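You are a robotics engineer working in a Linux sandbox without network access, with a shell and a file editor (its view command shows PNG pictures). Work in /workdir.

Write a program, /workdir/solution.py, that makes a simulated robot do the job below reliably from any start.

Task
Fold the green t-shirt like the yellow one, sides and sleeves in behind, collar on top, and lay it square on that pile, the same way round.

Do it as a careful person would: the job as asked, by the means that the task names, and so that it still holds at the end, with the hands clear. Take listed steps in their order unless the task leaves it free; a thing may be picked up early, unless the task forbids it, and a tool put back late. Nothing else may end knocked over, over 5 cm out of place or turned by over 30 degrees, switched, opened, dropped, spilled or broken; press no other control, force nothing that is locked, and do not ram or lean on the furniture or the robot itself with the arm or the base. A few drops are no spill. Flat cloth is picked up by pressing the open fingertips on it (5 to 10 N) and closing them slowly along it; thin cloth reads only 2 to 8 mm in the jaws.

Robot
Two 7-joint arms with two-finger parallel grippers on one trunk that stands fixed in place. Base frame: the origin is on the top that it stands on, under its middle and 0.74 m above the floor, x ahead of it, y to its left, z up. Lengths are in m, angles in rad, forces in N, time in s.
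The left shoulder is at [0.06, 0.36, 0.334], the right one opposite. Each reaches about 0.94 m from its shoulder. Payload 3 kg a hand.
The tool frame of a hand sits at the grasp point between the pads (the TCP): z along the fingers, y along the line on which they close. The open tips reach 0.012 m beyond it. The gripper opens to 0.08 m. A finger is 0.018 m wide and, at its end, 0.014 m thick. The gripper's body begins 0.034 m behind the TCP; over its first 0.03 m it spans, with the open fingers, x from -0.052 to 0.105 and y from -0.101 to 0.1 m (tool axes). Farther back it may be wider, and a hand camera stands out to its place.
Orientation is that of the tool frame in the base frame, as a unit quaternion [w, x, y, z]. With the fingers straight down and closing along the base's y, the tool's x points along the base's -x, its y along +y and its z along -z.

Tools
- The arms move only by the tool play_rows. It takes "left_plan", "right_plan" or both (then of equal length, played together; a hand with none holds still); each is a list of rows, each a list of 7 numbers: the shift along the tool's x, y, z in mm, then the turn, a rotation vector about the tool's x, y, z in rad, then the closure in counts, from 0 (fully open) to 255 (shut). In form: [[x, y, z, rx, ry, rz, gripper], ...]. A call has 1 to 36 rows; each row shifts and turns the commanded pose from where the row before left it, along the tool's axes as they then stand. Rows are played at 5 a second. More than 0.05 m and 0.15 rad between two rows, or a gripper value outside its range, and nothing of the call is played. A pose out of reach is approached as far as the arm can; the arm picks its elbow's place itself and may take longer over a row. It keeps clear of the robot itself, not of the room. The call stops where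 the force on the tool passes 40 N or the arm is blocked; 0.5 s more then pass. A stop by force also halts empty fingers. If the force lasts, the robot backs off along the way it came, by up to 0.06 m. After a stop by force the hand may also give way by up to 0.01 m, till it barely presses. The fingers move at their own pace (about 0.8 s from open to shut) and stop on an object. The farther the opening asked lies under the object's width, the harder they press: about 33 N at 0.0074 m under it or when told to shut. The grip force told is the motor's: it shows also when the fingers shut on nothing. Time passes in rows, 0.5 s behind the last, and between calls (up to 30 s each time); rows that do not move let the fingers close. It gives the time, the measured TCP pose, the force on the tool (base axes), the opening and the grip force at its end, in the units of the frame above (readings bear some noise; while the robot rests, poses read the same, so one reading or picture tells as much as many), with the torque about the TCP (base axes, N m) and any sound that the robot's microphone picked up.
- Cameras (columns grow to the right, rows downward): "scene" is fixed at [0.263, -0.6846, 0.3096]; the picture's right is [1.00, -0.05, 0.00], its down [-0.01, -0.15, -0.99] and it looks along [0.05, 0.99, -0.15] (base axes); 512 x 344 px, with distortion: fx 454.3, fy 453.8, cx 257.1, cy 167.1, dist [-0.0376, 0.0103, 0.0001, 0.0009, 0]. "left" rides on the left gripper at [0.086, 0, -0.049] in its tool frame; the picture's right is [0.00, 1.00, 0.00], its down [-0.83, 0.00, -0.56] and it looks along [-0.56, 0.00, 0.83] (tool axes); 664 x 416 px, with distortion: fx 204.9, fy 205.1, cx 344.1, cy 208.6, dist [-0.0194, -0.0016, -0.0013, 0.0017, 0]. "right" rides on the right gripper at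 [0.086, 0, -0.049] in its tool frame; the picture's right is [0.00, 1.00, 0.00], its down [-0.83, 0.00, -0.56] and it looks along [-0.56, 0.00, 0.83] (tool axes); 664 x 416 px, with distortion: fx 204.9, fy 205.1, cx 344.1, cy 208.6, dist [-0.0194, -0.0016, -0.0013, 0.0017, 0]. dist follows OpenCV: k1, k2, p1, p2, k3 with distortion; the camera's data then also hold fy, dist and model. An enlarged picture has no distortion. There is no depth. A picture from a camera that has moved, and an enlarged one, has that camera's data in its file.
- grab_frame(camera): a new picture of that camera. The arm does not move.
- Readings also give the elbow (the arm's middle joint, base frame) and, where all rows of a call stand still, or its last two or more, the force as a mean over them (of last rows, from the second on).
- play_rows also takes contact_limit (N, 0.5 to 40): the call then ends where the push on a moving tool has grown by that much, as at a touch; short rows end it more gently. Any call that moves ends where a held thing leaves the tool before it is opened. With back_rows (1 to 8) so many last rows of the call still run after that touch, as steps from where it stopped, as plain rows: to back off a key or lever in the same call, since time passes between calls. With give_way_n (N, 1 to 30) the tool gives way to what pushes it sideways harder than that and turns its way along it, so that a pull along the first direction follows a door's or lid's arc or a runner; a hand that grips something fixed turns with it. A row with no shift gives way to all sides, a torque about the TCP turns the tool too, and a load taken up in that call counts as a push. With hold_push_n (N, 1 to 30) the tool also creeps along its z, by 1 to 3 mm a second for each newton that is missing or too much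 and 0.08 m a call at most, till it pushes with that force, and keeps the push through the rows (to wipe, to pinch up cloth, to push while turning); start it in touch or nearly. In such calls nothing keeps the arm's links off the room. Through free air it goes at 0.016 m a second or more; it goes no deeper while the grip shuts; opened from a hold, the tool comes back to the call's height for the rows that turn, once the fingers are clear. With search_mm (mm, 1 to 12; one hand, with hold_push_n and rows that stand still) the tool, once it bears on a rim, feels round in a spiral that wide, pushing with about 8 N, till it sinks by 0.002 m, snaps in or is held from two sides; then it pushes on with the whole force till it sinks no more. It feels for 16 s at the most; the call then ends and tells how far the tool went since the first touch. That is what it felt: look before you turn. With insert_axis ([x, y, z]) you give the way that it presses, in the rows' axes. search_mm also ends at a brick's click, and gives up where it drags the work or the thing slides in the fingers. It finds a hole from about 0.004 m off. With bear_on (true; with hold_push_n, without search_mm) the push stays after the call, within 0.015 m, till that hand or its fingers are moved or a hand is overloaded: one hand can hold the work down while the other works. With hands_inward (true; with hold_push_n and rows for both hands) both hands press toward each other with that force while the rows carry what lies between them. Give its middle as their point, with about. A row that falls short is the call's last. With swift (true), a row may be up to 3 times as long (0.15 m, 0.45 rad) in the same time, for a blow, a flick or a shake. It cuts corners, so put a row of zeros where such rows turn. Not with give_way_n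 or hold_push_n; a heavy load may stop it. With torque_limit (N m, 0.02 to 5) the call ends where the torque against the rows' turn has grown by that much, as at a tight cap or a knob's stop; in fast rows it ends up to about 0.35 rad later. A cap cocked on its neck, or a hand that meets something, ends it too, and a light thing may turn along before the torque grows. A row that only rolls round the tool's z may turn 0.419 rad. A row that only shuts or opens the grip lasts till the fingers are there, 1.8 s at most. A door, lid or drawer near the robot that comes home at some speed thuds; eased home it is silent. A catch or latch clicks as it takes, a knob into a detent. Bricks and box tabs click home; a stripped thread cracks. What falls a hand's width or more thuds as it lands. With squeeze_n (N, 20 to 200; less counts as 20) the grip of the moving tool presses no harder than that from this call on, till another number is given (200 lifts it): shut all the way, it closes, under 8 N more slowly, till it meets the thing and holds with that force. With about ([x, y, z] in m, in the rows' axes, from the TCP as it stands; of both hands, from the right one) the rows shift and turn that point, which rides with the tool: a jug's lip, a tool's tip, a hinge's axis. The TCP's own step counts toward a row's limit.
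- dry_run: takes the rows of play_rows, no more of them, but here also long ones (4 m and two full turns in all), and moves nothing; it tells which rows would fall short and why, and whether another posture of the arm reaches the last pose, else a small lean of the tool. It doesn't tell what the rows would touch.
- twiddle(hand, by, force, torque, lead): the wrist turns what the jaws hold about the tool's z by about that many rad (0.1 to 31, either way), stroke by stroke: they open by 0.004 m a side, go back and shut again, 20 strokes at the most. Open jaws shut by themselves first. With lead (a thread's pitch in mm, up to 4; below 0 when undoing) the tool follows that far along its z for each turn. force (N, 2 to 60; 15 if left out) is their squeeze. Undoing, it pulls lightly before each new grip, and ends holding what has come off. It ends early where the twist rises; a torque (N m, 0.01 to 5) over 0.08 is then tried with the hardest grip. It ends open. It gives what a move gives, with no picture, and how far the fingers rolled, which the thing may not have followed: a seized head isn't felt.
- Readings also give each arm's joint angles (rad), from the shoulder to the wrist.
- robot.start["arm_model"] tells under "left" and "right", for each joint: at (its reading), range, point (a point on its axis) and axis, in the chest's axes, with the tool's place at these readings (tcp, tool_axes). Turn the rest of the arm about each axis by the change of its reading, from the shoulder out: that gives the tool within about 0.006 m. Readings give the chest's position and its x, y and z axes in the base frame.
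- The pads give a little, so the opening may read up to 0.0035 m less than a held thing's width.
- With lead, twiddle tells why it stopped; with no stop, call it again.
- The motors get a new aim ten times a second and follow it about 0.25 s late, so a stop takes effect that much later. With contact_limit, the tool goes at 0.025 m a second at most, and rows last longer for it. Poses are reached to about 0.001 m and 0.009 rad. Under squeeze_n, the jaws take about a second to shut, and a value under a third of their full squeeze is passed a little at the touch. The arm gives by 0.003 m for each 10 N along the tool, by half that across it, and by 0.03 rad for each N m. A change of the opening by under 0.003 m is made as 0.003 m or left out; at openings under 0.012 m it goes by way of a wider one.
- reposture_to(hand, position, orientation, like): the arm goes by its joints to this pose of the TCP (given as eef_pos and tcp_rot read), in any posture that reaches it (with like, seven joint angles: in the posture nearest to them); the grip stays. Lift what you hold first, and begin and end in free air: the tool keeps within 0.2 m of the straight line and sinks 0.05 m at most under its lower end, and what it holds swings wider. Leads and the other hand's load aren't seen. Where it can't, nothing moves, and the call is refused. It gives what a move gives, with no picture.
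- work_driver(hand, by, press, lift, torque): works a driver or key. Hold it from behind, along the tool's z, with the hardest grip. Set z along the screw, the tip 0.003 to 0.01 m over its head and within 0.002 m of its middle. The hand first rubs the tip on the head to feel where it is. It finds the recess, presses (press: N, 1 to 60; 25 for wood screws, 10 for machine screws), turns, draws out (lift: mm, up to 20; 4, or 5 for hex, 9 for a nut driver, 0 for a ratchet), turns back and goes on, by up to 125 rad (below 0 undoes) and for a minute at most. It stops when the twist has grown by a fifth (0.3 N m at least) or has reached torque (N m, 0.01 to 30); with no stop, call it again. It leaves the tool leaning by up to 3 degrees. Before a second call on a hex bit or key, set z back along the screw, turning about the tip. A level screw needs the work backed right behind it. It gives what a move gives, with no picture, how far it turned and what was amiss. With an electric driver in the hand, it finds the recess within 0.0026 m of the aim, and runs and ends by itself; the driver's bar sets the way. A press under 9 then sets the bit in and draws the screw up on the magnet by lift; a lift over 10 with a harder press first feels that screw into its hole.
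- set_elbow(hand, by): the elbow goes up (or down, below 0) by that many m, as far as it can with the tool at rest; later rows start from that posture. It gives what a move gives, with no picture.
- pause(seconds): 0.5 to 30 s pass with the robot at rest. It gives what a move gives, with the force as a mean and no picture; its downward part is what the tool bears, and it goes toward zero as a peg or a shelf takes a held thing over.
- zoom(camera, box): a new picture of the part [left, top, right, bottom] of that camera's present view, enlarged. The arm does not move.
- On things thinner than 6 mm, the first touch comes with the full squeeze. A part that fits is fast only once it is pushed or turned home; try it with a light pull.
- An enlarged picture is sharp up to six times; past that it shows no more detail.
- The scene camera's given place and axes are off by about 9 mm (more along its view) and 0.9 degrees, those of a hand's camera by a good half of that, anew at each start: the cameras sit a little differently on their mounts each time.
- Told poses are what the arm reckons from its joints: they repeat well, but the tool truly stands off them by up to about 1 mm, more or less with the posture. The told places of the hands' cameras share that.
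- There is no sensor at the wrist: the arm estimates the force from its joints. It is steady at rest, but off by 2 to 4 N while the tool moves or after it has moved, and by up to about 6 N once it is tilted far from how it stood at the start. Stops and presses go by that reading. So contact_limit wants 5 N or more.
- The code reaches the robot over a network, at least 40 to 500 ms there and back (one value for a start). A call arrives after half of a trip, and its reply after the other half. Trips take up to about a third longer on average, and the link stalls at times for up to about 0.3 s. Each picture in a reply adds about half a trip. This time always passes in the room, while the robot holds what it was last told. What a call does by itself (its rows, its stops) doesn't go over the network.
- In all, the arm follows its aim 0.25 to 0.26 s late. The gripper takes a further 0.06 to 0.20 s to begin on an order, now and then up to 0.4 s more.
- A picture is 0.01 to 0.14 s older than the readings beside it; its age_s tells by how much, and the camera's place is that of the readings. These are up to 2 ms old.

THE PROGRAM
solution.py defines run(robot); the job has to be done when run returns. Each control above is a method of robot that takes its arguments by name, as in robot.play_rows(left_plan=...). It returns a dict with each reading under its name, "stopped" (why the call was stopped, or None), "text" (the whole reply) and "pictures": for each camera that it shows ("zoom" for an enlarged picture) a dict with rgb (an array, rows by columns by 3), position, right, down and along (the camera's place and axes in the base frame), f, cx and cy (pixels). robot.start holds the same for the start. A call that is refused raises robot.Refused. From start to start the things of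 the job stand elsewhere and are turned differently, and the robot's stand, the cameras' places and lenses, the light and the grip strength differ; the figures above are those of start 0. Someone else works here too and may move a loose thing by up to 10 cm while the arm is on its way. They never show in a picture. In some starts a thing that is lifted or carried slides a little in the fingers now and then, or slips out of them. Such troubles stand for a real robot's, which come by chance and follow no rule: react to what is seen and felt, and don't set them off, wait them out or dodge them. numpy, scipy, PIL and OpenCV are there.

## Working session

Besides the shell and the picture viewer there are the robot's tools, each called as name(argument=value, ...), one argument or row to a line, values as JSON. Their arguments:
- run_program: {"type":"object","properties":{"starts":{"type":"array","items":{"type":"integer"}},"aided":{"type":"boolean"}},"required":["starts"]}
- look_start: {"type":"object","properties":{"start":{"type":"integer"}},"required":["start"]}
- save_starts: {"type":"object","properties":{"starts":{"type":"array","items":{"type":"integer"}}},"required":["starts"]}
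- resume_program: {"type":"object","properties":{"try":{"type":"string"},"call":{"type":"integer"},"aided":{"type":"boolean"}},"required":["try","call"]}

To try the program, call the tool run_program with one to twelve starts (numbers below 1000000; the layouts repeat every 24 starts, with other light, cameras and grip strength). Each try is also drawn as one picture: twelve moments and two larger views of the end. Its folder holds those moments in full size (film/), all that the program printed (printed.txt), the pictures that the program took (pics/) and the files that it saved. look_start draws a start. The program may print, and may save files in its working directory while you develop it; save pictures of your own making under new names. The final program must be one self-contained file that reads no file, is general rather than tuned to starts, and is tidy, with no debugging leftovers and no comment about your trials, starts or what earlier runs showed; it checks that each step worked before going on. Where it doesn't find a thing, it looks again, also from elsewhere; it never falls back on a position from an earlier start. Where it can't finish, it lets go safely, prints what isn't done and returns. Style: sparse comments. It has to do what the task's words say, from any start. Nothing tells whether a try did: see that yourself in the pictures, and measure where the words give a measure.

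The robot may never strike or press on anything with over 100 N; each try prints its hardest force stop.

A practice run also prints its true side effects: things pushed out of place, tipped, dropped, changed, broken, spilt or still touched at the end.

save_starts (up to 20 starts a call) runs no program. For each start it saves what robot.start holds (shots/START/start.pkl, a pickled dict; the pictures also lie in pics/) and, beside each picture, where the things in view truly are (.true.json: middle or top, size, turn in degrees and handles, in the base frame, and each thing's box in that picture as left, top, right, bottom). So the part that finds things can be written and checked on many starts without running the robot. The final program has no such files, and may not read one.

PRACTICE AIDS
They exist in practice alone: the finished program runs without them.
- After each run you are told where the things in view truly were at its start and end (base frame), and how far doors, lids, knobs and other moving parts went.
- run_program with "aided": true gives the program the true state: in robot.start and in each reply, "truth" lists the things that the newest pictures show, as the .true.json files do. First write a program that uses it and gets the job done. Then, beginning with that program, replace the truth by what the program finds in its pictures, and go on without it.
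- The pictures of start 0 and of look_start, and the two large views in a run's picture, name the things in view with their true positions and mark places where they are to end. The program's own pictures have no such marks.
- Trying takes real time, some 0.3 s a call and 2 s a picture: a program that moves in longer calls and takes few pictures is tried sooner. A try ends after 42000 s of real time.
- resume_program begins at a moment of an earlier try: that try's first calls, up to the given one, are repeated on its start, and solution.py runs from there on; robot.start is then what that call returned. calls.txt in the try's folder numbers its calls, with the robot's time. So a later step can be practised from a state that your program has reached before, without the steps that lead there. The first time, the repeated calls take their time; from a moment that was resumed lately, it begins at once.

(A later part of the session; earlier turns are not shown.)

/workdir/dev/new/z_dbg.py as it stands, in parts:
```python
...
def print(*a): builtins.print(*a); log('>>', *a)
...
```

View /workdir/tmp/a.png

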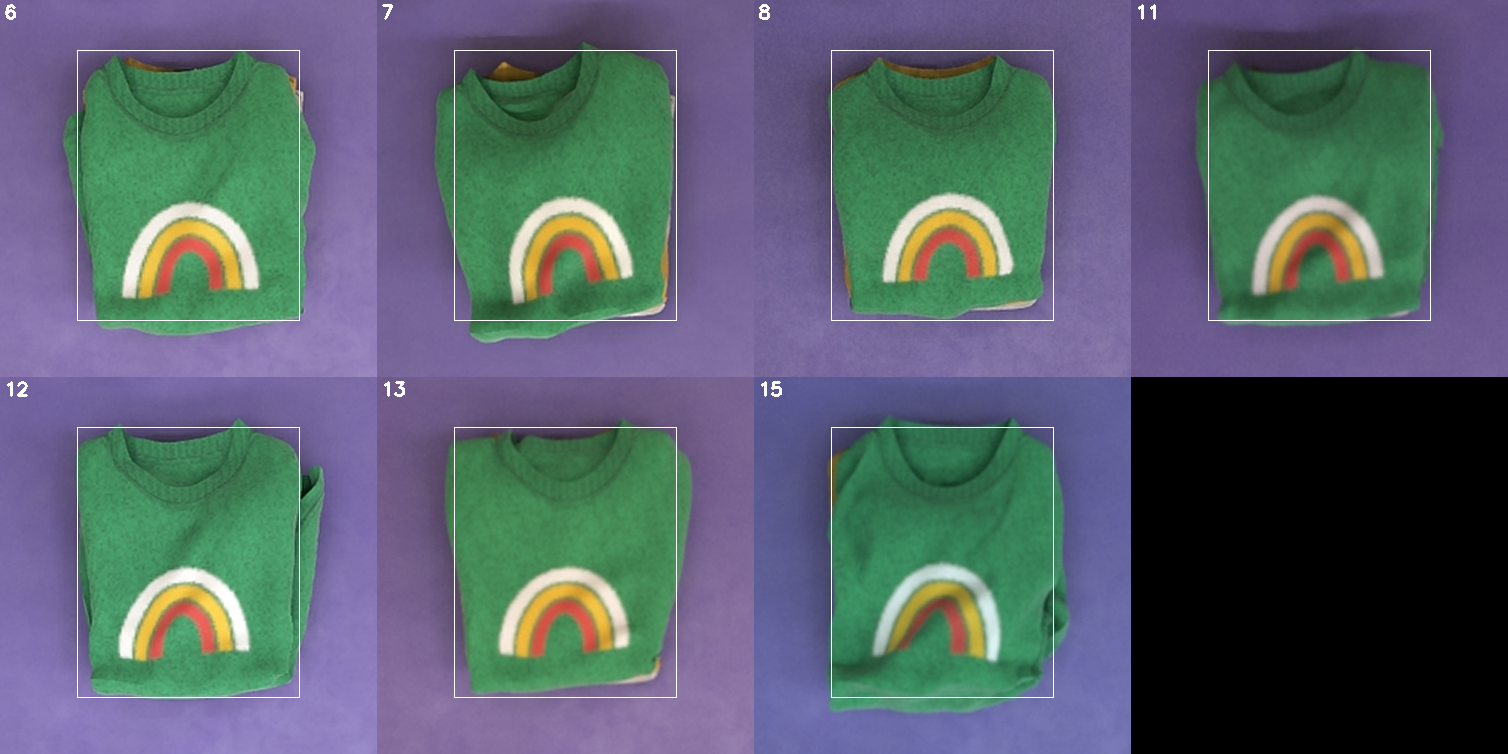

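```bash
cd /workdir; for s in 6 7 8 11 12 13 15; do echo "== $s"; grep -E "find_pile" runs/020_start$s/log.txt | cut -c1-130; awk '/onto the pile/{f=1} f' runs/020_start$s/log.txt | grep -vE "^pic|plan " | sed -E 's/q=\[[^]]*\]//g; s/real=[0-9]+//' | cut -c1-260 | head -14; grep -B1 "onto the pile" runs/020_start$s/log.txt | head -1 | cut -c1-220; done
```

```text
== 6
  find_pile [0.321 0.434] a 0.034 h 0.062 size 0.226 0.188 err [-0.002  0.004 -0.002] front 0.524
>> folding the shirt across and onto the pile
    chose 0 base 0.0 leans l0.6,0.0 |  |
  t=209.0  play n=6 l:[0.365 0.435 0.524] w=0.0797 F=[-0.5 -0.2 -0.2] 
    chose 0 base 0.0 leans l0.3,-0.0 r-0.1,0.2 | l0.4,-0.0 r-0.2,0.0 | l0.4,-0.0 r-0.1,0.0 | l0.5,-0.0 r-0.3,0.0 | l0.5,0.2 r-0.2,-0.2 | l0.2,0.3 r-0.2,-0.3 | l0.4,0.3 r-0.1,-0.3 | l0.5,0.4 r0.1,-0.3 |  | l0.5,0.4 r0.1,-0.2 | l0.5,0.3 r-0.1,-0.3 | l0.3,0.3 r-0
  t=216.1  play n=18 l:[ 0.484 -0.007  0.024] w=0.0503 F=[0.7 0.5 0.1]  r:[ 0.357 -0.003  0.027] w=0.0510 F=[-1.7  0.4  0.7] 
  t=218.0  play n=7 hold l:[ 0.482 -0.007  0.018] w=0.0503 F=[1.6 0.7 6.9]  r:[ 0.358 -0.003  0.017] w=0.0501 F=[-2.1 -2.3  7.2] 
  t=226.4  play n=7 hold l:[ 0.482 -0.007  0.018] w=0.0067 F=[1.4 0.6 8.4]  r:[ 0.359 -0.003  0.017] w=0.0076 F=[-0.2 -0.3  7.4] 
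  t=233.6  play n=33 l:[0.234 0.495 0.273] w=0.0060 F=[-1.  -0.5 -0.6]  r:[0.236 0.372 0.273] w=0.0070 F=[ 0.3  1.  -0.6] 
  t=236.4  play n=11 l:[0.407 0.5   0.096] w=0.0060 F=[-1.9 -0.7 -0.3]  r:[0.41  0.379 0.095] w=0.0070 F=[-0.4  0.9 -0.4] 
  t=238.2  play n=4 l:[0.427 0.5   0.146] w=0.0300 F=[-0.5 -1.1 -0.1]  r:[0.43  0.38  0.144] w=0.0300 F=[ 1.4  0.1 -0.5] 
    chose 0 base 0.0 leans l0.6,0.0 r0.2,0.0 |  |
  t=241.3  play n=12 l:[0.363 0.436 0.523] w=0.0799 F=[-0.2 -2.  -0.9]  r:[ 0.46  -0.49   0.329] w=0.0300 F=[-0.1  0.  -0.4] 
  fit A0.038 p1.09 q0.00 t0.60 s0.00 h0.00 c0.87 [0.213 0.424] 0.04 len 0.225 spans [94 92 88 85 81 78 78 77] [103 100  97  93  93  91  93  90]
>> edges [0.013 0.    0.006 0.009] size [0.012 0.002] collar -0.004 0.87 0
  fit A0.077 p1.28 q0.28 t0.25 s0.15 h0.33 c0.72 [0.423 0.223] -1.61 len 0.437 spans [79 79 82 82 84 85 87 90] [86 90 92 93 95 94 94 93]
== 7
  find_pile [0.321 0.535] a 0.038 h 0.048 size 0.223 0.186 err [0.001 0.002 0.001] front 0.518
>> folding the shirt across and onto the pile
    chose 0 base 0.0 leans l0.6,0.0 |  |
  t=201.6  play n=7 l:[0.365 0.535 0.508] w=0.0796 F=[ 0.6  0.3 -0.3] 
    chose 1 base 2.4 leans l0.3,-0.0 r-0.1,0.2 | l0.4,-0.0 r-0.2,0.0 | l0.4,-0.0 r-0.1,0.0 | l0.5,-0.0 r-0.3,0.0 | l0.5,0.2 r-0.2,-0.2 | l0.2,0.3 r-0.2,-0.3 | l0.3,0.3 r-0.2,-0.4 | l0.5,0.3 r0.2,-0.4 |  | l0.3,0.3 r0.2,-0.3 | l0.3,0.3 r-0.0,-0.4 | l0.2,0.3 r-0
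  t=206.5  play n=18 l:[ 0.475 -0.021  0.025] w=0.0497 F=[-0.6  2.5 -0.3]  r:[ 0.346 -0.017  0.025] w=0.0484 F=[ 0.9 -0.5  0.4] 
  t=208.5  play n=7 hold l:[ 0.473 -0.022  0.018] w=0.0497 F=[2.1 3.8 7.6]  r:[ 0.347 -0.017  0.017] w=0.0484 F=[-1.8  0.2  6.6] 
  t=215.5  play n=7 hold l:[ 0.473 -0.022  0.018] w=0.0068 F=[2.4 2.7 7.3]  r:[ 0.348 -0.016  0.018] w=0.0072 F=[ 0.4 -1.2  9.2] 
  t=223.7  play n=36 l:[0.232 0.585 0.261] w=0.0043 F=[0.1 2.8 1. ]  r:[0.238 0.465 0.257] w=0.0062 F=[ 0.5 -0.6 -2.2] 
  t=226.3  play n=10 l:[0.407 0.592 0.089] w=0.0043 F=[-1.5  1.4 -0.8]  r:[0.411 0.472 0.09 ] w=0.0061 F=[ 1.8 -0.5 -2.2] 
  t=227.9  play n=4 l:[0.427 0.593 0.14 ] w=0.0303 F=[ 1.   2.9 -3.7]  r:[0.432 0.472 0.141] w=0.0302 F=[-0.1 -1.5 -2.4] 
    chose 0 base 0.0 leans l0.6,0.0 r0.2,0.0 |  |
  t=232.4  play n=13 l:[0.363 0.538 0.509] w=0.0800 F=[ 0.5  1.2 -0.6]  r:[ 0.458 -0.49   0.328] w=0.0302 F=[-0.4  0.3 -1.2] 
  t=234.9  repo n=0 l:[0.364 0.536 0.51 ] w=0.0800 F=[0.7 3.2 0. ] 
  fit A0.038 p1.09 q0.00 t0.49 s0.00 h0.00 c0.77 [0.214 0.502] 0.20 len 0.221 spans [90 90 89 88 87 85 84 88] [105 100  97  94  88  81  76  73]
  fit A0.076 p1.19 q0.41 t0.27 s0.23 h0.31 c0.78 [0.42 0.21] -1.58 len 0.438 spans [ 87  91  94  98 101 105 106 106] [82 80 79 79 78 76 79 79]
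== 8
  find_pile [0.321 0.436] a 0.034 h 0.047 size 0.220 0.184 err [-0.004 -0.001 -0.002] front 0.520
>> folding the shirt across and onto the pile
    chose 0 base 0.0 leans l0.6,0.0 |  |
  t=284.9  play n=6 l:[0.365 0.435 0.509] w=0.0800 F=[0.5 2.1 0.3] 
    chose 0 base 0.0 leans l0.2,-0.0 r0.3,0.0 | l-0.2,-0.0 r0.4,0.0 | l-0.1,-0.0 r0.4,0.0 | l-0.3,-0.0 r0.6,0.0 | l-0.3,-0.0 r0.5,-0.2 | l0.0,0.3 r0.5,-0.5 | l0.3,0.3 r0.1,-0.5 | l0.7,0.3 r0.3,-0.5 |  | l0.7,0.3 r0.3,-0.6 | l0.5,0.3 r0.1,-0.5 | l0.3,0.3 r-0.0,
  t=290.0  play n=16 l:[ 0.351 -0.003  0.027] w=0.0502 F=[-1.  -1.5 -2. ]  r:[0.466 0.001 0.026] w=0.0502 F=[0.9 0.8 0.5] 
  t=292.0  play n=7 hold l:[ 0.353 -0.003  0.017] w=0.0502 F=[-1.1  0.4  7. ]  r:[0.464 0.001 0.019] w=0.0502 F=[1.4 0.9 7.9] 
  t=299.5  play n=7 hold l:[ 0.353 -0.004  0.017] w=0.0078 F=[-0.4  1.2  8.1]  r:[0.463 0.001 0.019] w=0.0078 F=[0.3 1.  8.3] 
  t=307.1  play n=34 l:[0.232 0.488 0.258] w=0.0070 F=[-0.2  1.1  0.9]  r:[0.236 0.379 0.259] w=0.0067 F=[1.  1.5 0. ] 
  t=310.1  play n=11 l:[0.408 0.492 0.08 ] w=0.0070 F=[ 0.1 -0.1  0. ]  r:[0.41  0.385 0.08 ] w=0.0067 F=[ 0.2  0.1 -0.5] 
  t=316.4  play n=4 l:[0.427 0.493 0.13 ] w=0.0299 F=[ 0.3  1.5 -1.9]  r:[0.43  0.385 0.129] w=0.0307 F=[ 0.5 -0.2 -0.4] 
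    chose 0 base 0.0 leans l0.6,0.0 r0.2,0.0 |  |
  t=320.4  play n=12 l:[0.364 0.438 0.508] w=0.0800 F=[ 0.6  1.4 -0.9]  r:[ 0.458 -0.489  0.333] w=0.0307 F=[ 0.   1.4 -0.2] 
  t=323.4  repo n=0 l:[0.364 0.436 0.508] w=0.0800 F=[-1.7  2.2  0.3] 
  t=325.1  repo n=0 r:[ 0.46 -0.49  0.33] w=0.0307 F=[-0.6  0.7 -0.1] 
  fit A0.068 p1.19 q0.60 t0.55 s0.00 h0.53 c0.77 [ 0.416 -0.218] 1.62 len 0.400 spans [78 80 80 82 84 86 90 92] [85 85 86 86 87 87 85 87]
== 11
  find_pile [0.32  0.335] a 0.045 h 0.044 size 0.220 0.182 err [ 0.005 -0.004 -0.003] front 0.518
>> folding the shirt across and onto the pile
    chose 0 base 0.0 leans l0.6,0.0 |  |
  t=240.3  play n=5 l:[0.364 0.335 0.504] w=0.0797 F=[-1.  -0.8  1.6] 
    chose 0 base 0.0 leans l0.6,-0.0 r0.2,0.0 | l0.4,-0.0 r-0.2,0.0 | l0.4,-0.0 r-0.1,0.0 | l0.5,-0.0 r-0.3,0.0 | l0.5,0.2 r-0.2,-0.2 | l0.2,0.3 r-0.0,-0.3 | l0.5,0.3 r0.0,-0.3 | l0.8,0.3 r0.0,-0.3 |  | l0.8,0.3 r0.0,-0.3 | l0.6,0.3 r0.0,-0.3 | l0.4,0.3 r-0.0,
  t=247.9  play n=18 l:[ 0.47  -0.046  0.028] w=0.0490 F=[1.2 0.1 0. ]  r:[ 0.345 -0.042  0.025] w=0.0496 F=[0.  0.4 0. ] 
  t=250.2  play n=7 hold l:[ 0.467 -0.046  0.019] w=0.0490 F=[0.8 0.1 5. ]  r:[ 0.346 -0.043  0.017] w=0.0496 F=[ 0.3 -0.3  6.8] 
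  t=259.3  play n=7 hold l:[ 0.467 -0.046  0.019] w=0.0062 F=[-1.7 -0.3 10.4]  r:[ 0.346 -0.042  0.018] w=0.0068 F=[0.8 0.8 4.3] 
    !! ['the right wrist leant on something, up to 13 N']
  t=266.7  play n=32 l:[0.23  0.391 0.257] w=0.0047 F=[0.8 0.4 0.8]  r:[0.238 0.273 0.255] w=0.0065 F=[0.4 1.  0. ] 
    !! ['the right wrist leant on something, up to 8 N']
  t=270.6  play n=11 l:[0.407 0.4   0.077] w=0.0043 F=[-0.6 -0.2  1.8]  r:[0.41  0.279 0.077] w=0.0065 F=[1.3 0.6 0.5] 
  t=277.1  play n=4 l:[0.427 0.4   0.128] w=0.0304 F=[-0.2  0.3 -0.6]  r:[0.43  0.279 0.126] w=0.0307 F=[0.5 0.9 0.7] 
    chose 0 base 0.0 leans l0.6,0.0 r0.2,0.0 |  |
  t=280.3  play n=10 l:[0.366 0.335 0.505] w=0.0800 F=[ 0.4 -1.1  0. ]  r:[ 0.457 -0.49   0.331] w=0.0307 F=[-0.1  0.6 -0.8] 
  fit A0.074 p1.19 q0.43 t0.28 s0.18 h0.51 c0.91 [0.399 0.183] -1.54 len 0.431 spans [78 81 85 88 89 92 97 99] [89 88 86 85 84 85 87 88]
== 12
  find_pile [0.321 0.436] a 0.035 h 0.045 size 0.220 0.183 err [-0.001 -0.001 -0.001] front 0.520
>> folding the shirt across and onto the pile
    chose 0 base 0.0 leans l0.6,0.0 |  |
  t=229.0  play n=6 l:[0.364 0.434 0.507] w=0.0798 F=[-1.   3.  -1.5] 
    failed at 3.0 {1: 'm0=0.050 ', -1: 'm0=0.050 '}
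    chose 8 base 4.0 leans l0.6,-0.0 r0.2,0.0 | l0.4,-0.0 r-0.2,0.0 | l0.4,-0.0 r-0.1,0.0 | l0.6,-0.0 r-0.3,0.0 | l0.5,0.2 r-0.2,-0.2 | l0.2,0.3 r-0.0,-0.3 | l0.4,0.3 r-0.1,-0.3 | l0.7,0.3 r0.3,-0.3 |  | l0.7,0.3 r0.3,-0.4 | l0.5,0.3 r0.1,-0.3 | l0.3,0.3 r-0.0
  t=235.2  play n=18 l:[ 0.472 -0.017  0.027] w=0.0497 F=[-2.3  1.8  0. ]  r:[ 0.351 -0.013  0.027] w=0.0416 F=[0.1 0.3 1.3] 
  t=237.3  play n=7 hold l:[ 0.469 -0.017  0.018] w=0.0497 F=[0.2 1.3 8. ]  r:[ 0.351 -0.013  0.018] w=0.0500 F=[-0.2  0.6  2.8] 
  t=238.7  play n=4 hold l:[ 0.469 -0.017  0.018] w=0.0497 F=[0.  1.3 7.9]  r:[ 0.352 -0.012  0.017] w=0.0500 F=[-1.4  1.1  6.8] 
  t=246.4  play n=7 hold l:[ 0.468 -0.017  0.018] w=0.0073 F=[-0.3  0.5  7.2]  r:[ 0.352 -0.013  0.017] w=0.0070 F=[0.  0.9 7.5] 
  t=253.9  play n=34 l:[0.23  0.491 0.256] w=0.0066 F=[-0.4  1.2  0. ]  r:[0.235 0.374 0.255] w=0.0059 F=[ 2.6  0.3 -0.3] 
  t=257.6  play n=11 l:[0.407 0.5   0.08 ] w=0.0066 F=[-1.5  0.  -0.7]  r:[0.411 0.381 0.077] w=0.0059 F=[-1.   1.3  1.1] 
  t=259.4  play n=4 l:[0.427 0.501 0.129] w=0.0297 F=[-2.7  0.9 -0.5]  r:[0.431 0.381 0.127] w=0.0301 F=[ 0.5 -0.9  1.9] 
    chose 0 base 0.0 leans l0.6,0.0 r0.2,0.0 |  |
  t=263.4  play n=12 l:[0.366 0.436 0.507] w=0.0798 F=[-0.6  3.2  1.3]  r:[ 0.458 -0.489  0.332] w=0.0301 F=[0.5 2.5 3. ] 
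  fit A0.072 p1.19 q0.33 t0.26 s0.15 h0.30 c0.78 [0.408 0.215] -1.58 len 0.437 spans [72 76 78 81 83 85 87 88] [81 81 81 84 86 88 88 89]
== 13
  find_pile [0.322 0.335] a 0.044 h 0.041 size 0.220 0.184 err [-0.007 -0.005  0.002] front 0.522
>> folding the shirt across and onto the pile
    chose 0 base 0.0 leans l0.6,0.0 |  |
  t=224.7  play n=5 l:[0.366 0.335 0.503] w=0.0799 F=[-0.8  0.6 -0.5] 
    chose 0 base 0.0 leans l0.6,-0.0 r0.2,0.0 | l0.4,-0.0 r-0.2,0.0 | l0.4,-0.0 r-0.1,0.0 | l0.6,-0.0 r-0.3,0.0 | l0.5,0.2 r-0.3,-0.2 | l0.2,0.3 r-0.2,-0.3 | l0.4,0.4 r0.0,-0.3 | l0.8,0.2 r0.2,-0.5 |  | l0.8,0.4 r0.2,-0.5 | l0.6,0.4 r0.0,-0.3 | l0.4,0.3 r-0.0,
  t=230.3  play n=18 l:[ 0.469 -0.036  0.025] w=0.0503 F=[-2.4  2.7 -1.4]  r:[ 0.358 -0.03   0.026] w=0.0503 F=[-0.5  1.5  0.2] 
  t=232.6  play n=7 hold l:[ 0.468 -0.036  0.018] w=0.0503 F=[1.2 2.6 7.6]  r:[ 0.358 -0.03   0.018] w=0.0503 F=[-1.5  0.1  7.5] 
  t=240.7  play n=7 hold l:[ 0.467 -0.037  0.018] w=0.0070 F=[-2.7  3.6  9. ]  r:[ 0.36  -0.031  0.017] w=0.0070 F=[0.7 0.9 8. ] 
  t=247.9  play n=32 l:[0.232 0.385 0.253] w=0.0063 F=[-1.8  3.6  0.3]  r:[0.238 0.277 0.253] w=0.0063 F=[-0.2  1.1 -0.4] 
  t=251.0  play n=11 l:[0.407 0.395 0.073] w=0.0063 F=[-0.4  1.4 -1. ]  r:[0.413 0.286 0.075] w=0.0063 F=[-0.1  1.2 -0.1] 
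  t=253.1  play n=4 l:[0.427 0.395 0.124] w=0.0303 F=[-0.9  3.2 -0.4]  r:[0.433 0.286 0.125] w=0.0303 F=[-0.2  0.7  1.7] 
    chose 0 base 0.0 leans l0.6,0.0 r0.2,0.0 |  |
  t=256.4  play n=11 l:[0.365 0.336 0.502] w=0.0799 F=[-1.3  2.7 -0.6]  r:[ 0.461 -0.49   0.327] w=0.0303 F=[ 1.5 -1.6  0.5] 
  t=258.7  repo n=0 r:[ 0.46 -0.49  0.33] w=0.0303 F=[ 0.5  2.6 -0.4] 
  fit A0.038 p1.09 q0.00 t0.69 s0.00 h0.00 c0.78 [0.211 0.338] 0.01 len 0.217 spans [97 93 90 86 84 82 82 80] [104 100  97  94  89  85  81  75]
  fit A0.072 p1.19 q0.37 t0.25 s0.15 h0.24 c0.78 [0.423 0.192] -1.63 len 0.431 spans [84 81 81 82 82 83 83 85] [83 82 83 83 83 84 86 88]
== 15
  find_pile [0.323 0.436] a 0.045 h 0.072 size 0.222 0.184 err [-0.007 -0.006 -0.023] front 0.526
>> folding the shirt across and onto the pile
    chose 0 base 0.0 leans l0.6,0.0 |  |
  t=244.7  play n=6 l:[0.368 0.435 0.534] w=0.0801 F=[-2.9  1.3  1. ] 
    chose 0 base 0.0 leans l0.3,-0.0 r-0.1,0.0 | l0.4,-0.0 r-0.2,0.0 | l0.4,-0.0 r-0.2,0.0 | l0.5,-0.0 r-0.3,0.0 | l0.5,0.2 r-0.2,-0.2 | l0.2,0.3 r-0.2,-0.3 | l0.4,0.3 r-0.1,-0.3 | l0.5,0.3 r0.3,-0.3 |  | l0.5,0.3 r0.3,-0.3 | l0.5,0.3 r-0.1,-0.3 | l0.3,0.3 r-0
  t=250.7  play n=18 l:[ 0.502 -0.014  0.027] w=0.0499 F=[-1.4  1.7  1.1]  r:[ 0.369 -0.006  0.025] w=0.0499 F=[-2.1 -0.9  0.7] 
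  t=252.7  play n=7 hold l:[ 0.499 -0.014  0.017] w=0.0499 F=[0.9 0.5 6.6]  r:[ 0.372 -0.006  0.017] w=0.0499 F=[-0.8 -0.9  3. ] 
  t=254.1  play n=4 hold l:[ 0.499 -0.014  0.017] w=0.0499 F=[0.8 0.7 7.3]  r:[ 0.372 -0.006  0.016] w=0.0499 F=[-0.9 -1.7  7.7] 
  t=263.7  play n=7 hold l:[ 0.498 -0.014  0.017] w=0.0047 F=[-1.4  1.6  9.9]  r:[ 0.373 -0.007  0.017] w=0.0036 F=[-0.8  0.3  6.7] 
  t=271.1  play n=34 l:[0.235 0.491 0.284] w=0.0042 F=[-0.2  0.7  1.9]  r:[0.237 0.371 0.284] w=0.0036 F=[-2.1 -0.2  1.3] 
  t=273.8  play n=11 l:[0.409 0.499 0.106] w=0.0042 F=[-1.4  0.4  1.1]  r:[0.412 0.378 0.105] w=0.0034 F=[-2.5  0.4  2.6] 
  t=275.6  play n=4 l:[0.428 0.5   0.157] w=0.0302 F=[0.2 0.9 0.9]  r:[0.432 0.378 0.155] w=0.0304 F=[-0.5  2.5  0.3] 
    chose 0 base 0.0 leans l0.6,0.0 r0.2,0.0 |  |
  t=278.8  play n=12 l:[0.365 0.434 0.532] w=0.0801 F=[-2.4  1.1  0.3]  r:[ 0.455 -0.49   0.33 ] w=0.0304 F=[-2.6  0.9  1.7] 
  fit A0.042 p0.91 q0.00 t0.35 s0.00 h0.00 c0.88 [0.204 0.445] -0.03 len 0.242 spans [92 94 92 91 88 88 91 91] [ 95  95  96  98  99 101  96  85]
  fit A0.077 p1.35 q0.26 t0.67 s0.00 h0.00 c0.83 [0.447 0.226] -1.60 len 0.451 spans [ 88  91  92  94  99 104 101 104] [83 84 83 85 84 81 76 67]
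```

```bash
cd /workdir; grep -B1 "leant" runs/0[12][089]_start*/log.txt | sed -E 's/real=[0-9]+//; s/runs\///; s/\/log.txt//' | cut -c1-330 | head -40; python3 - <<'E'
import json,glob
for s in (0,6,7,11):
    for f in glob.glob(f'/workdir/shots/{s}/pics/*scene*.true.json'):
        d=json.load(open(f))
        for t in (d if isinstance(d,list) else d.get('things',d)):
            if 'green' not in t['name']: print(s,{k:v for k,v in t.items() if k not in('box',)})
E
```

```text
020_start11-  t=259.3  play n=7 hold l:[ 0.467 -0.046  0.019] w=0.0062 F=[-1.7 -0.3 10.4] q=[ 0.65  0.72  0.08  1.85  0.26  0.87 -2.62] r:[ 0.346 -0.042  0.018] w=0.0068 F=[0.8 0.8 4.3] q=[ 0.34  0.46  0.34  2.51 -1.18  0.24  1.8 ]
020_start11:    !! ['the right wrist leant on something, up to 13 N']
020_start11-  t=266.7  play n=32 l:[0.23  0.391 0.257] w=0.0047 F=[0.8 0.4 0.8] q=[ 0.18 -0.48 -0.46  2.76 -0.03  1.71 -1.66] r:[0.238 0.273 0.255] w=0.0065 F=[0.4 1.  0. ] q=[ 1.13  0.29  0.16  1.98  0.1   0.6  -0.4 ]
020_start11:    !! ['the right wrist leant on something, up to 8 N']
0 {'name': 'folded yellow t-shirt', 'centre': [0.319, 0.435, 0.031], 'size': [0.189, 0.229, 0.021], 'yaw': 91.0, 'tilt': 0, 'foot_top_z': [0.021, 0.042]}
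0 {'name': 'folded cream t-shirt', 'centre': [0.32, 0.443, 0.01], 'size': [0.189, 0.229, 0.021], 'yaw': 89.0, 'tilt': 0, 'foot_top_z': [-0.002, 0.022]}
6 {'name': 'folded yellow t-shirt', 'centre': [0.319, 0.435, 0.031], 'size': [0.189, 0.229, 0.021], 'yaw': 91.0, 'tilt': 0, 'foot_top_z': [0.021, 0.042]}
6 {'name': 'folded cream t-shirt', 'centre': [0.32, 0.443, 0.01], 'size': [0.189, 0.229, 0.021], 'yaw': 89.0, 'tilt': 0, 'foot_top_z': [-0.002, 0.022]}
7 {'name': 'folded yellow t-shirt', 'centre': [0.319, 0.535, 0.031], 'size': [0.189, 0.229, 0.021], 'yaw': 91.0, 'tilt': 0, 'foot_top_z': [0.021, 0.042]}
7 {'name': 'folded cream t-shirt', 'centre': [0.319, 0.544, 0.01], 'size': [0.189, 0.229, 0.021], 'yaw': 89.0, 'tilt': 0, 'foot_top_z': [-0.002, 0.022]}
```

```bash
cd /workdir; for s in 5 6 8 9 15; do echo "== $s"; grep -B9 -m1 "find_pile" runs/020_start$s/log.txt | grep "t=" | sed -E 's/real=[0-9]+//' | cut -c1-200; done; echo; grep -h "hold" runs/020_start*/log.txt | grep -E "w=0.0[3-8]" | sed -E 's/real=[0-9]+//; s/q=\[[^]]*\]//g' | awk '{print}' | cut -c1-170 | shuf -n 25 --random-source=/workdir/solution.py
```

```text
== 5
  t=6.5  play n=7 l:[0.355 0.465 0.502] w=0.0801 F=[0.3 0.1 1.9] q=[-0.19 -0.4  -0.22  2.01  0.15  2.06  0.45]
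  t=8.6  play n=6 l:[0.375 0.434 0.099] w=0.0297 F=[-2.1  1.4  1.8] q=[-0.    0.08 -0.22  2.65  0.02  0.87 -0.26]
  t=11.6  play n=12 hold l:[0.368 0.433 0.083] w=0.0297 F=[-2.2  1.8  2.5] q=[-0.    0.11 -0.22  2.68  0.04  0.81 -0.26]
  t=13.1  play n=4 hold l:[0.365 0.432 0.078] w=0.0297 F=[-0.2  1.6  3.3] q=[-0.    0.13 -0.22  2.68  0.04  0.79 -0.27]
  t=14.5  play n=4 hold l:[0.364 0.431 0.074] w=0.0297 F=[-0.5  2.8  4.2] q=[-0.    0.13 -0.22  2.69  0.05  0.78 -0.27]
  t=15.3  play n=1 l:[0.373 0.436 0.098] w=0.0297 F=[-0.9  1.   1.2] q=[-0.01  0.08 -0.22  2.66  0.03  0.86 -0.26]
== 6
  t=8.4  play n=5 l:[0.37  0.433 0.119] w=0.0305 F=[-0.6  0.9  1.4] q=[-0.1   0.01 -0.13  2.66 -0.    0.93 -0.24]
  t=11.4  play n=12 hold l:[0.361 0.433 0.104] w=0.0305 F=[ 0.6 -0.3  0.8] q=[-0.1   0.04 -0.13  2.69  0.    0.88 -0.24]
  t=12.7  play n=4 hold l:[0.358 0.432 0.095] w=0.0305 F=[ 0.5  0.1 -0.4] q=[-0.1   0.06 -0.13  2.7   0.01  0.85 -0.24]
  t=14.1  play n=4 hold l:[0.352 0.43  0.083] w=0.0305 F=[ 0.2 -1.  -0.2] q=[-0.1   0.08 -0.13  2.72  0.01  0.81 -0.24]
  t=15.5  play n=4 hold l:[0.347 0.428 0.073] w=0.0305 F=[ 0.5 -1.8 -0.5] q=[-0.1   0.11 -0.13  2.73  0.02  0.77 -0.25]
  t=16.5  play n=2 l:[0.37  0.435 0.12 ] w=0.0305 F=[-0.1 -0.8  1. ] q=[-0.1   0.01 -0.13  2.66  0.    0.93 -0.23]
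== 8
  t=10.9  play n=5 l:[0.37  0.436 0.105] w=0.0307 F=[1.2 1.3 0.2] q=[-0.12  0.05 -0.12  2.66  0.    0.88 -0.24]
  t=14.0  play n=12 hold l:[0.359 0.432 0.083] w=0.0307 F=[0.9 2.4 0.1] q=[-0.12  0.1  -0.12  2.7   0.01  0.81 -0.25]
  t=15.4  play n=4 hold l:[0.356 0.432 0.075] w=0.0307 F=[ 1.2  0.8 -0.3] q=[-0.12  0.12 -0.12  2.71  0.02  0.78 -0.25]
  t=16.9  play n=4 hold l:[0.352 0.431 0.067] w=0.0307 F=[1.3 1.9 0. ] q=[-0.12  0.14 -0.11  2.72  0.02  0.75 -0.25]
  t=18.4  play n=4 hold l:[0.347 0.43  0.058] w=0.0307 F=[1.6 1.3 1.5] q=[-0.12  0.16 -0.11  2.73  0.02  0.71 -0.26]
  t=19.5  play n=2 l:[0.37  0.436 0.105] w=0.0307 F=[-1.5  0.9 -1.3] q=[-0.12  0.05 -0.12  2.67  0.01  0.88 -0.25]
== 9
  t=7.8  play n=5 l:[0.372 0.336 0.118] w=0.0300 F=[-0.9  0.   2.2] q=[ 0.14  0.01 -0.06  2.67 -0.    0.94  0.07]
  t=10.8  play n=12 hold l:[0.362 0.337 0.099] w=0.0300 F=[-1.  -1.9 -0.4] q=[ 0.14  0.04 -0.06  2.7   0.    0.87  0.07]
  t=12.2  play n=4 hold l:[0.356 0.337 0.087] w=0.0300 F=[-0.2 -1.3  2.1] q=[ 0.14  0.07 -0.06  2.72  0.    0.83  0.07]
  t=13.6  play n=4 hold l:[0.353 0.338 0.083] w=0.0300 F=[-1.6  0.1  2.1] q=[ 0.14  0.08 -0.06  2.73  0.    0.81  0.07]
  t=15.1  play n=4 hold l:[0.35  0.338 0.077] w=0.0300 F=[-0.8 -1.8  0.8] q=[ 0.14  0.09 -0.06  2.74  0.    0.79  0.07]
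  t=16.1  play n=2 l:[0.371 0.336 0.119] w=0.0300 F=[-2.4 -1.5 -2. ] q=[ 0.14 -0.   -0.06  2.68 -0.01  0.93  0.08]
== 15
  t=8.0  play n=5 l:[0.372 0.435 0.11 ] w=0.0302 F=[0.2 0.5 0.4] q=[-0.07  0.04 -0.17  2.66  0.01  0.9  -0.25]
  t=11.0  play n=12 hold l:[0.366 0.433 0.095] w=0.0302 F=[1.1 2.2 3. ] q=[-0.07  0.07 -0.16  2.68  0.02  0.84 -0.25]
  t=12.4  play n=4 hold l:[0.364 0.433 0.092] w=0.0302 F=[0.9 2.6 2.2] q=[-0.07  0.08 -0.16  2.69  0.02  0.83 -0.25]
  t=13.8  play n=4 hold l:[0.362 0.432 0.087] w=0.0302 F=[-0.4  3.   2. ] q=[-0.07  0.09 -0.16  2.7   0.02  0.82 -0.25]
  t=15.2  play n=4 hold l:[0.36  0.431 0.083] w=0.0302 F=[-0.4  3.3  2.6] q=[-0.07  0.1  -0.16  2.7   0.02  0.8  -0.25]
  t=16.0  play n=1 l:[0.373 0.436 0.11 ] w=0.0302 F=[-0.8  1.6 -0.6] q=[-0.07  0.04 -0.17  2.66  0.01  0.9  -0.25]

  t=113.2  play n=7 hold l:[0.444 0.222 0.021] w=0.0399 F=[-3.1  1.7  2.3]  r:[ 0.176 -0.071  0.019] w=0.0399 F=[-1.2  1.3  0.5] 
  t=29.9  play n=4 hold r:[0.347 0.    0.025] w=0.0600 F=[-0.2  0.2  4.8] 
  t=160.2  play n=4 hold l:[0.483 0.095 0.016] w=0.0398 F=[-3.3  1.3  6.5]  r:[ 0.497 -0.197  0.015] w=0.0403 F=[-0.2 -0.5  4.1] 
  t=141.7  play n=4 hold l:[0.446 0.133 0.016] w=0.0401 F=[1.3 1.4 7.3]  r:[ 0.436 -0.137  0.015] w=0.0399 F=[-3.1 -1.2 10. ] 
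  t=368.8  play n=4 hold l:[0.451 0.188 0.016] w=0.0401 F=[-1.2  1.9  6.5]  r:[ 0.269 -0.013  0.016] w=0.0397 F=[-0.6 -2.7  5.9] 
  t=17.2  play n=4 hold l:[0.346 0.431 0.056] w=0.0304 F=[-0.4  2.5  3.8] 
  t=32.4  play n=4 hold l:[ 0.253 -0.01   0.024] w=0.0599 F=[ 1.4 -1.8  5.4] 
  t=335.1  play n=7 hold r:[ 0.36  -0.14   0.022] w=0.0446 F=[0.3 0.  2.5] 
  t=174.2  play n=4 hold l:[0.481 0.083 0.017] w=0.0397 F=[-0.5  2.9  9.3]  r:[ 0.481 -0.207  0.018] w=0.0401 F=[0.1 0.1 4.4] 
  t=146.3  play n=4 hold l:[0.488 0.068 0.016] w=0.0445 F=[-3.2  0.5  7.7] 
  t=139.7  play n=4 hold l:[0.454 0.133 0.015] w=0.0399 F=[-0.6  2.3  1.5]  r:[ 0.441 -0.137  0.016] w=0.0403 F=[-0.3  0.1  3.9] 
  t=202.2  play n=4 hold l:[0.347 0.149 0.018] w=0.0400 F=[-0.7  0.7  0.3]  r:[ 0.331 -0.199  0.017] w=0.0400 F=[-1.5  0.9  1.8] 
  t=58.6  play n=4 hold l:[ 0.341 -0.037  0.015] w=0.0453 F=[0.8 0.4 5.1] 
  t=191.4  play n=4 hold l:[0.159 0.021 0.017] w=0.0400 F=[ 1.1 -0.6  4.3]  r:[0.482 0.032 0.018] w=0.0400 F=[ 1.  -0.1  8.3] 
  t=109.0  play n=4 hold l:[0.437 0.158 0.015] w=0.0400 F=[-1.6  1.8  1.4]  r:[ 0.192 -0.146  0.017] w=0.0400 F=[-1.2  2.2  5.7] 
  t=68.3  play n=4 hold r:[ 0.415 -0.158  0.019] w=0.0450 F=[-2.1 -1.1  6.1] 
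  t=144.9  play n=4 hold l:[0.487 0.068 0.017] w=0.0445 F=[-2.6 -0.3  3.4] 
  t=158.9  play n=4 hold l:[0.482 0.096 0.017] w=0.0400 F=[-1.6  0.3  2.8]  r:[ 0.497 -0.197  0.018] w=0.0400 F=[-0.5 -0.7  2.3] 
  t=106.9  play n=7 hold l:[0.436 0.159 0.014] w=0.0400 F=[0.5 0.9 3.7]  r:[ 0.192 -0.147  0.017] w=0.0400 F=[-0.5  1.   0.4] 
  t=259.9  play n=4 hold l:[ 0.35  -0.205  0.016] w=0.0600 F=[1.7 1.8 6.8] 
  t=116.1  play n=4 hold l:[0.444 0.223 0.014] w=0.0399 F=[-4.2  2.4  6.4]  r:[ 0.176 -0.071  0.017] w=0.0399 F=[0.  1.6 7.5] 
  t=365.9  play n=7 hold l:[0.45  0.188 0.02 ] w=0.0401 F=[1.8 0.5 2.2]  r:[ 0.268 -0.013  0.022] w=0.0397 F=[-0.2 -0.2  2.1] 
  t=180.0  play n=4 hold l:[0.151 0.028 0.017] w=0.0395 F=[-0.5  1.9  5.2]  r:[0.488 0.043 0.018] w=0.0385 F=[-1.1  0.2  2.1] 
  t=283.2  play n=7 hold r:[ 0.399 -0.113  0.023] w=0.0452 F=[-1.   0.2  2.4] 
  t=46.5  play n=7 hold l:[0.349 0.018 0.02 ] w=0.0450 F=[-0.1  1.   2.4] 
```

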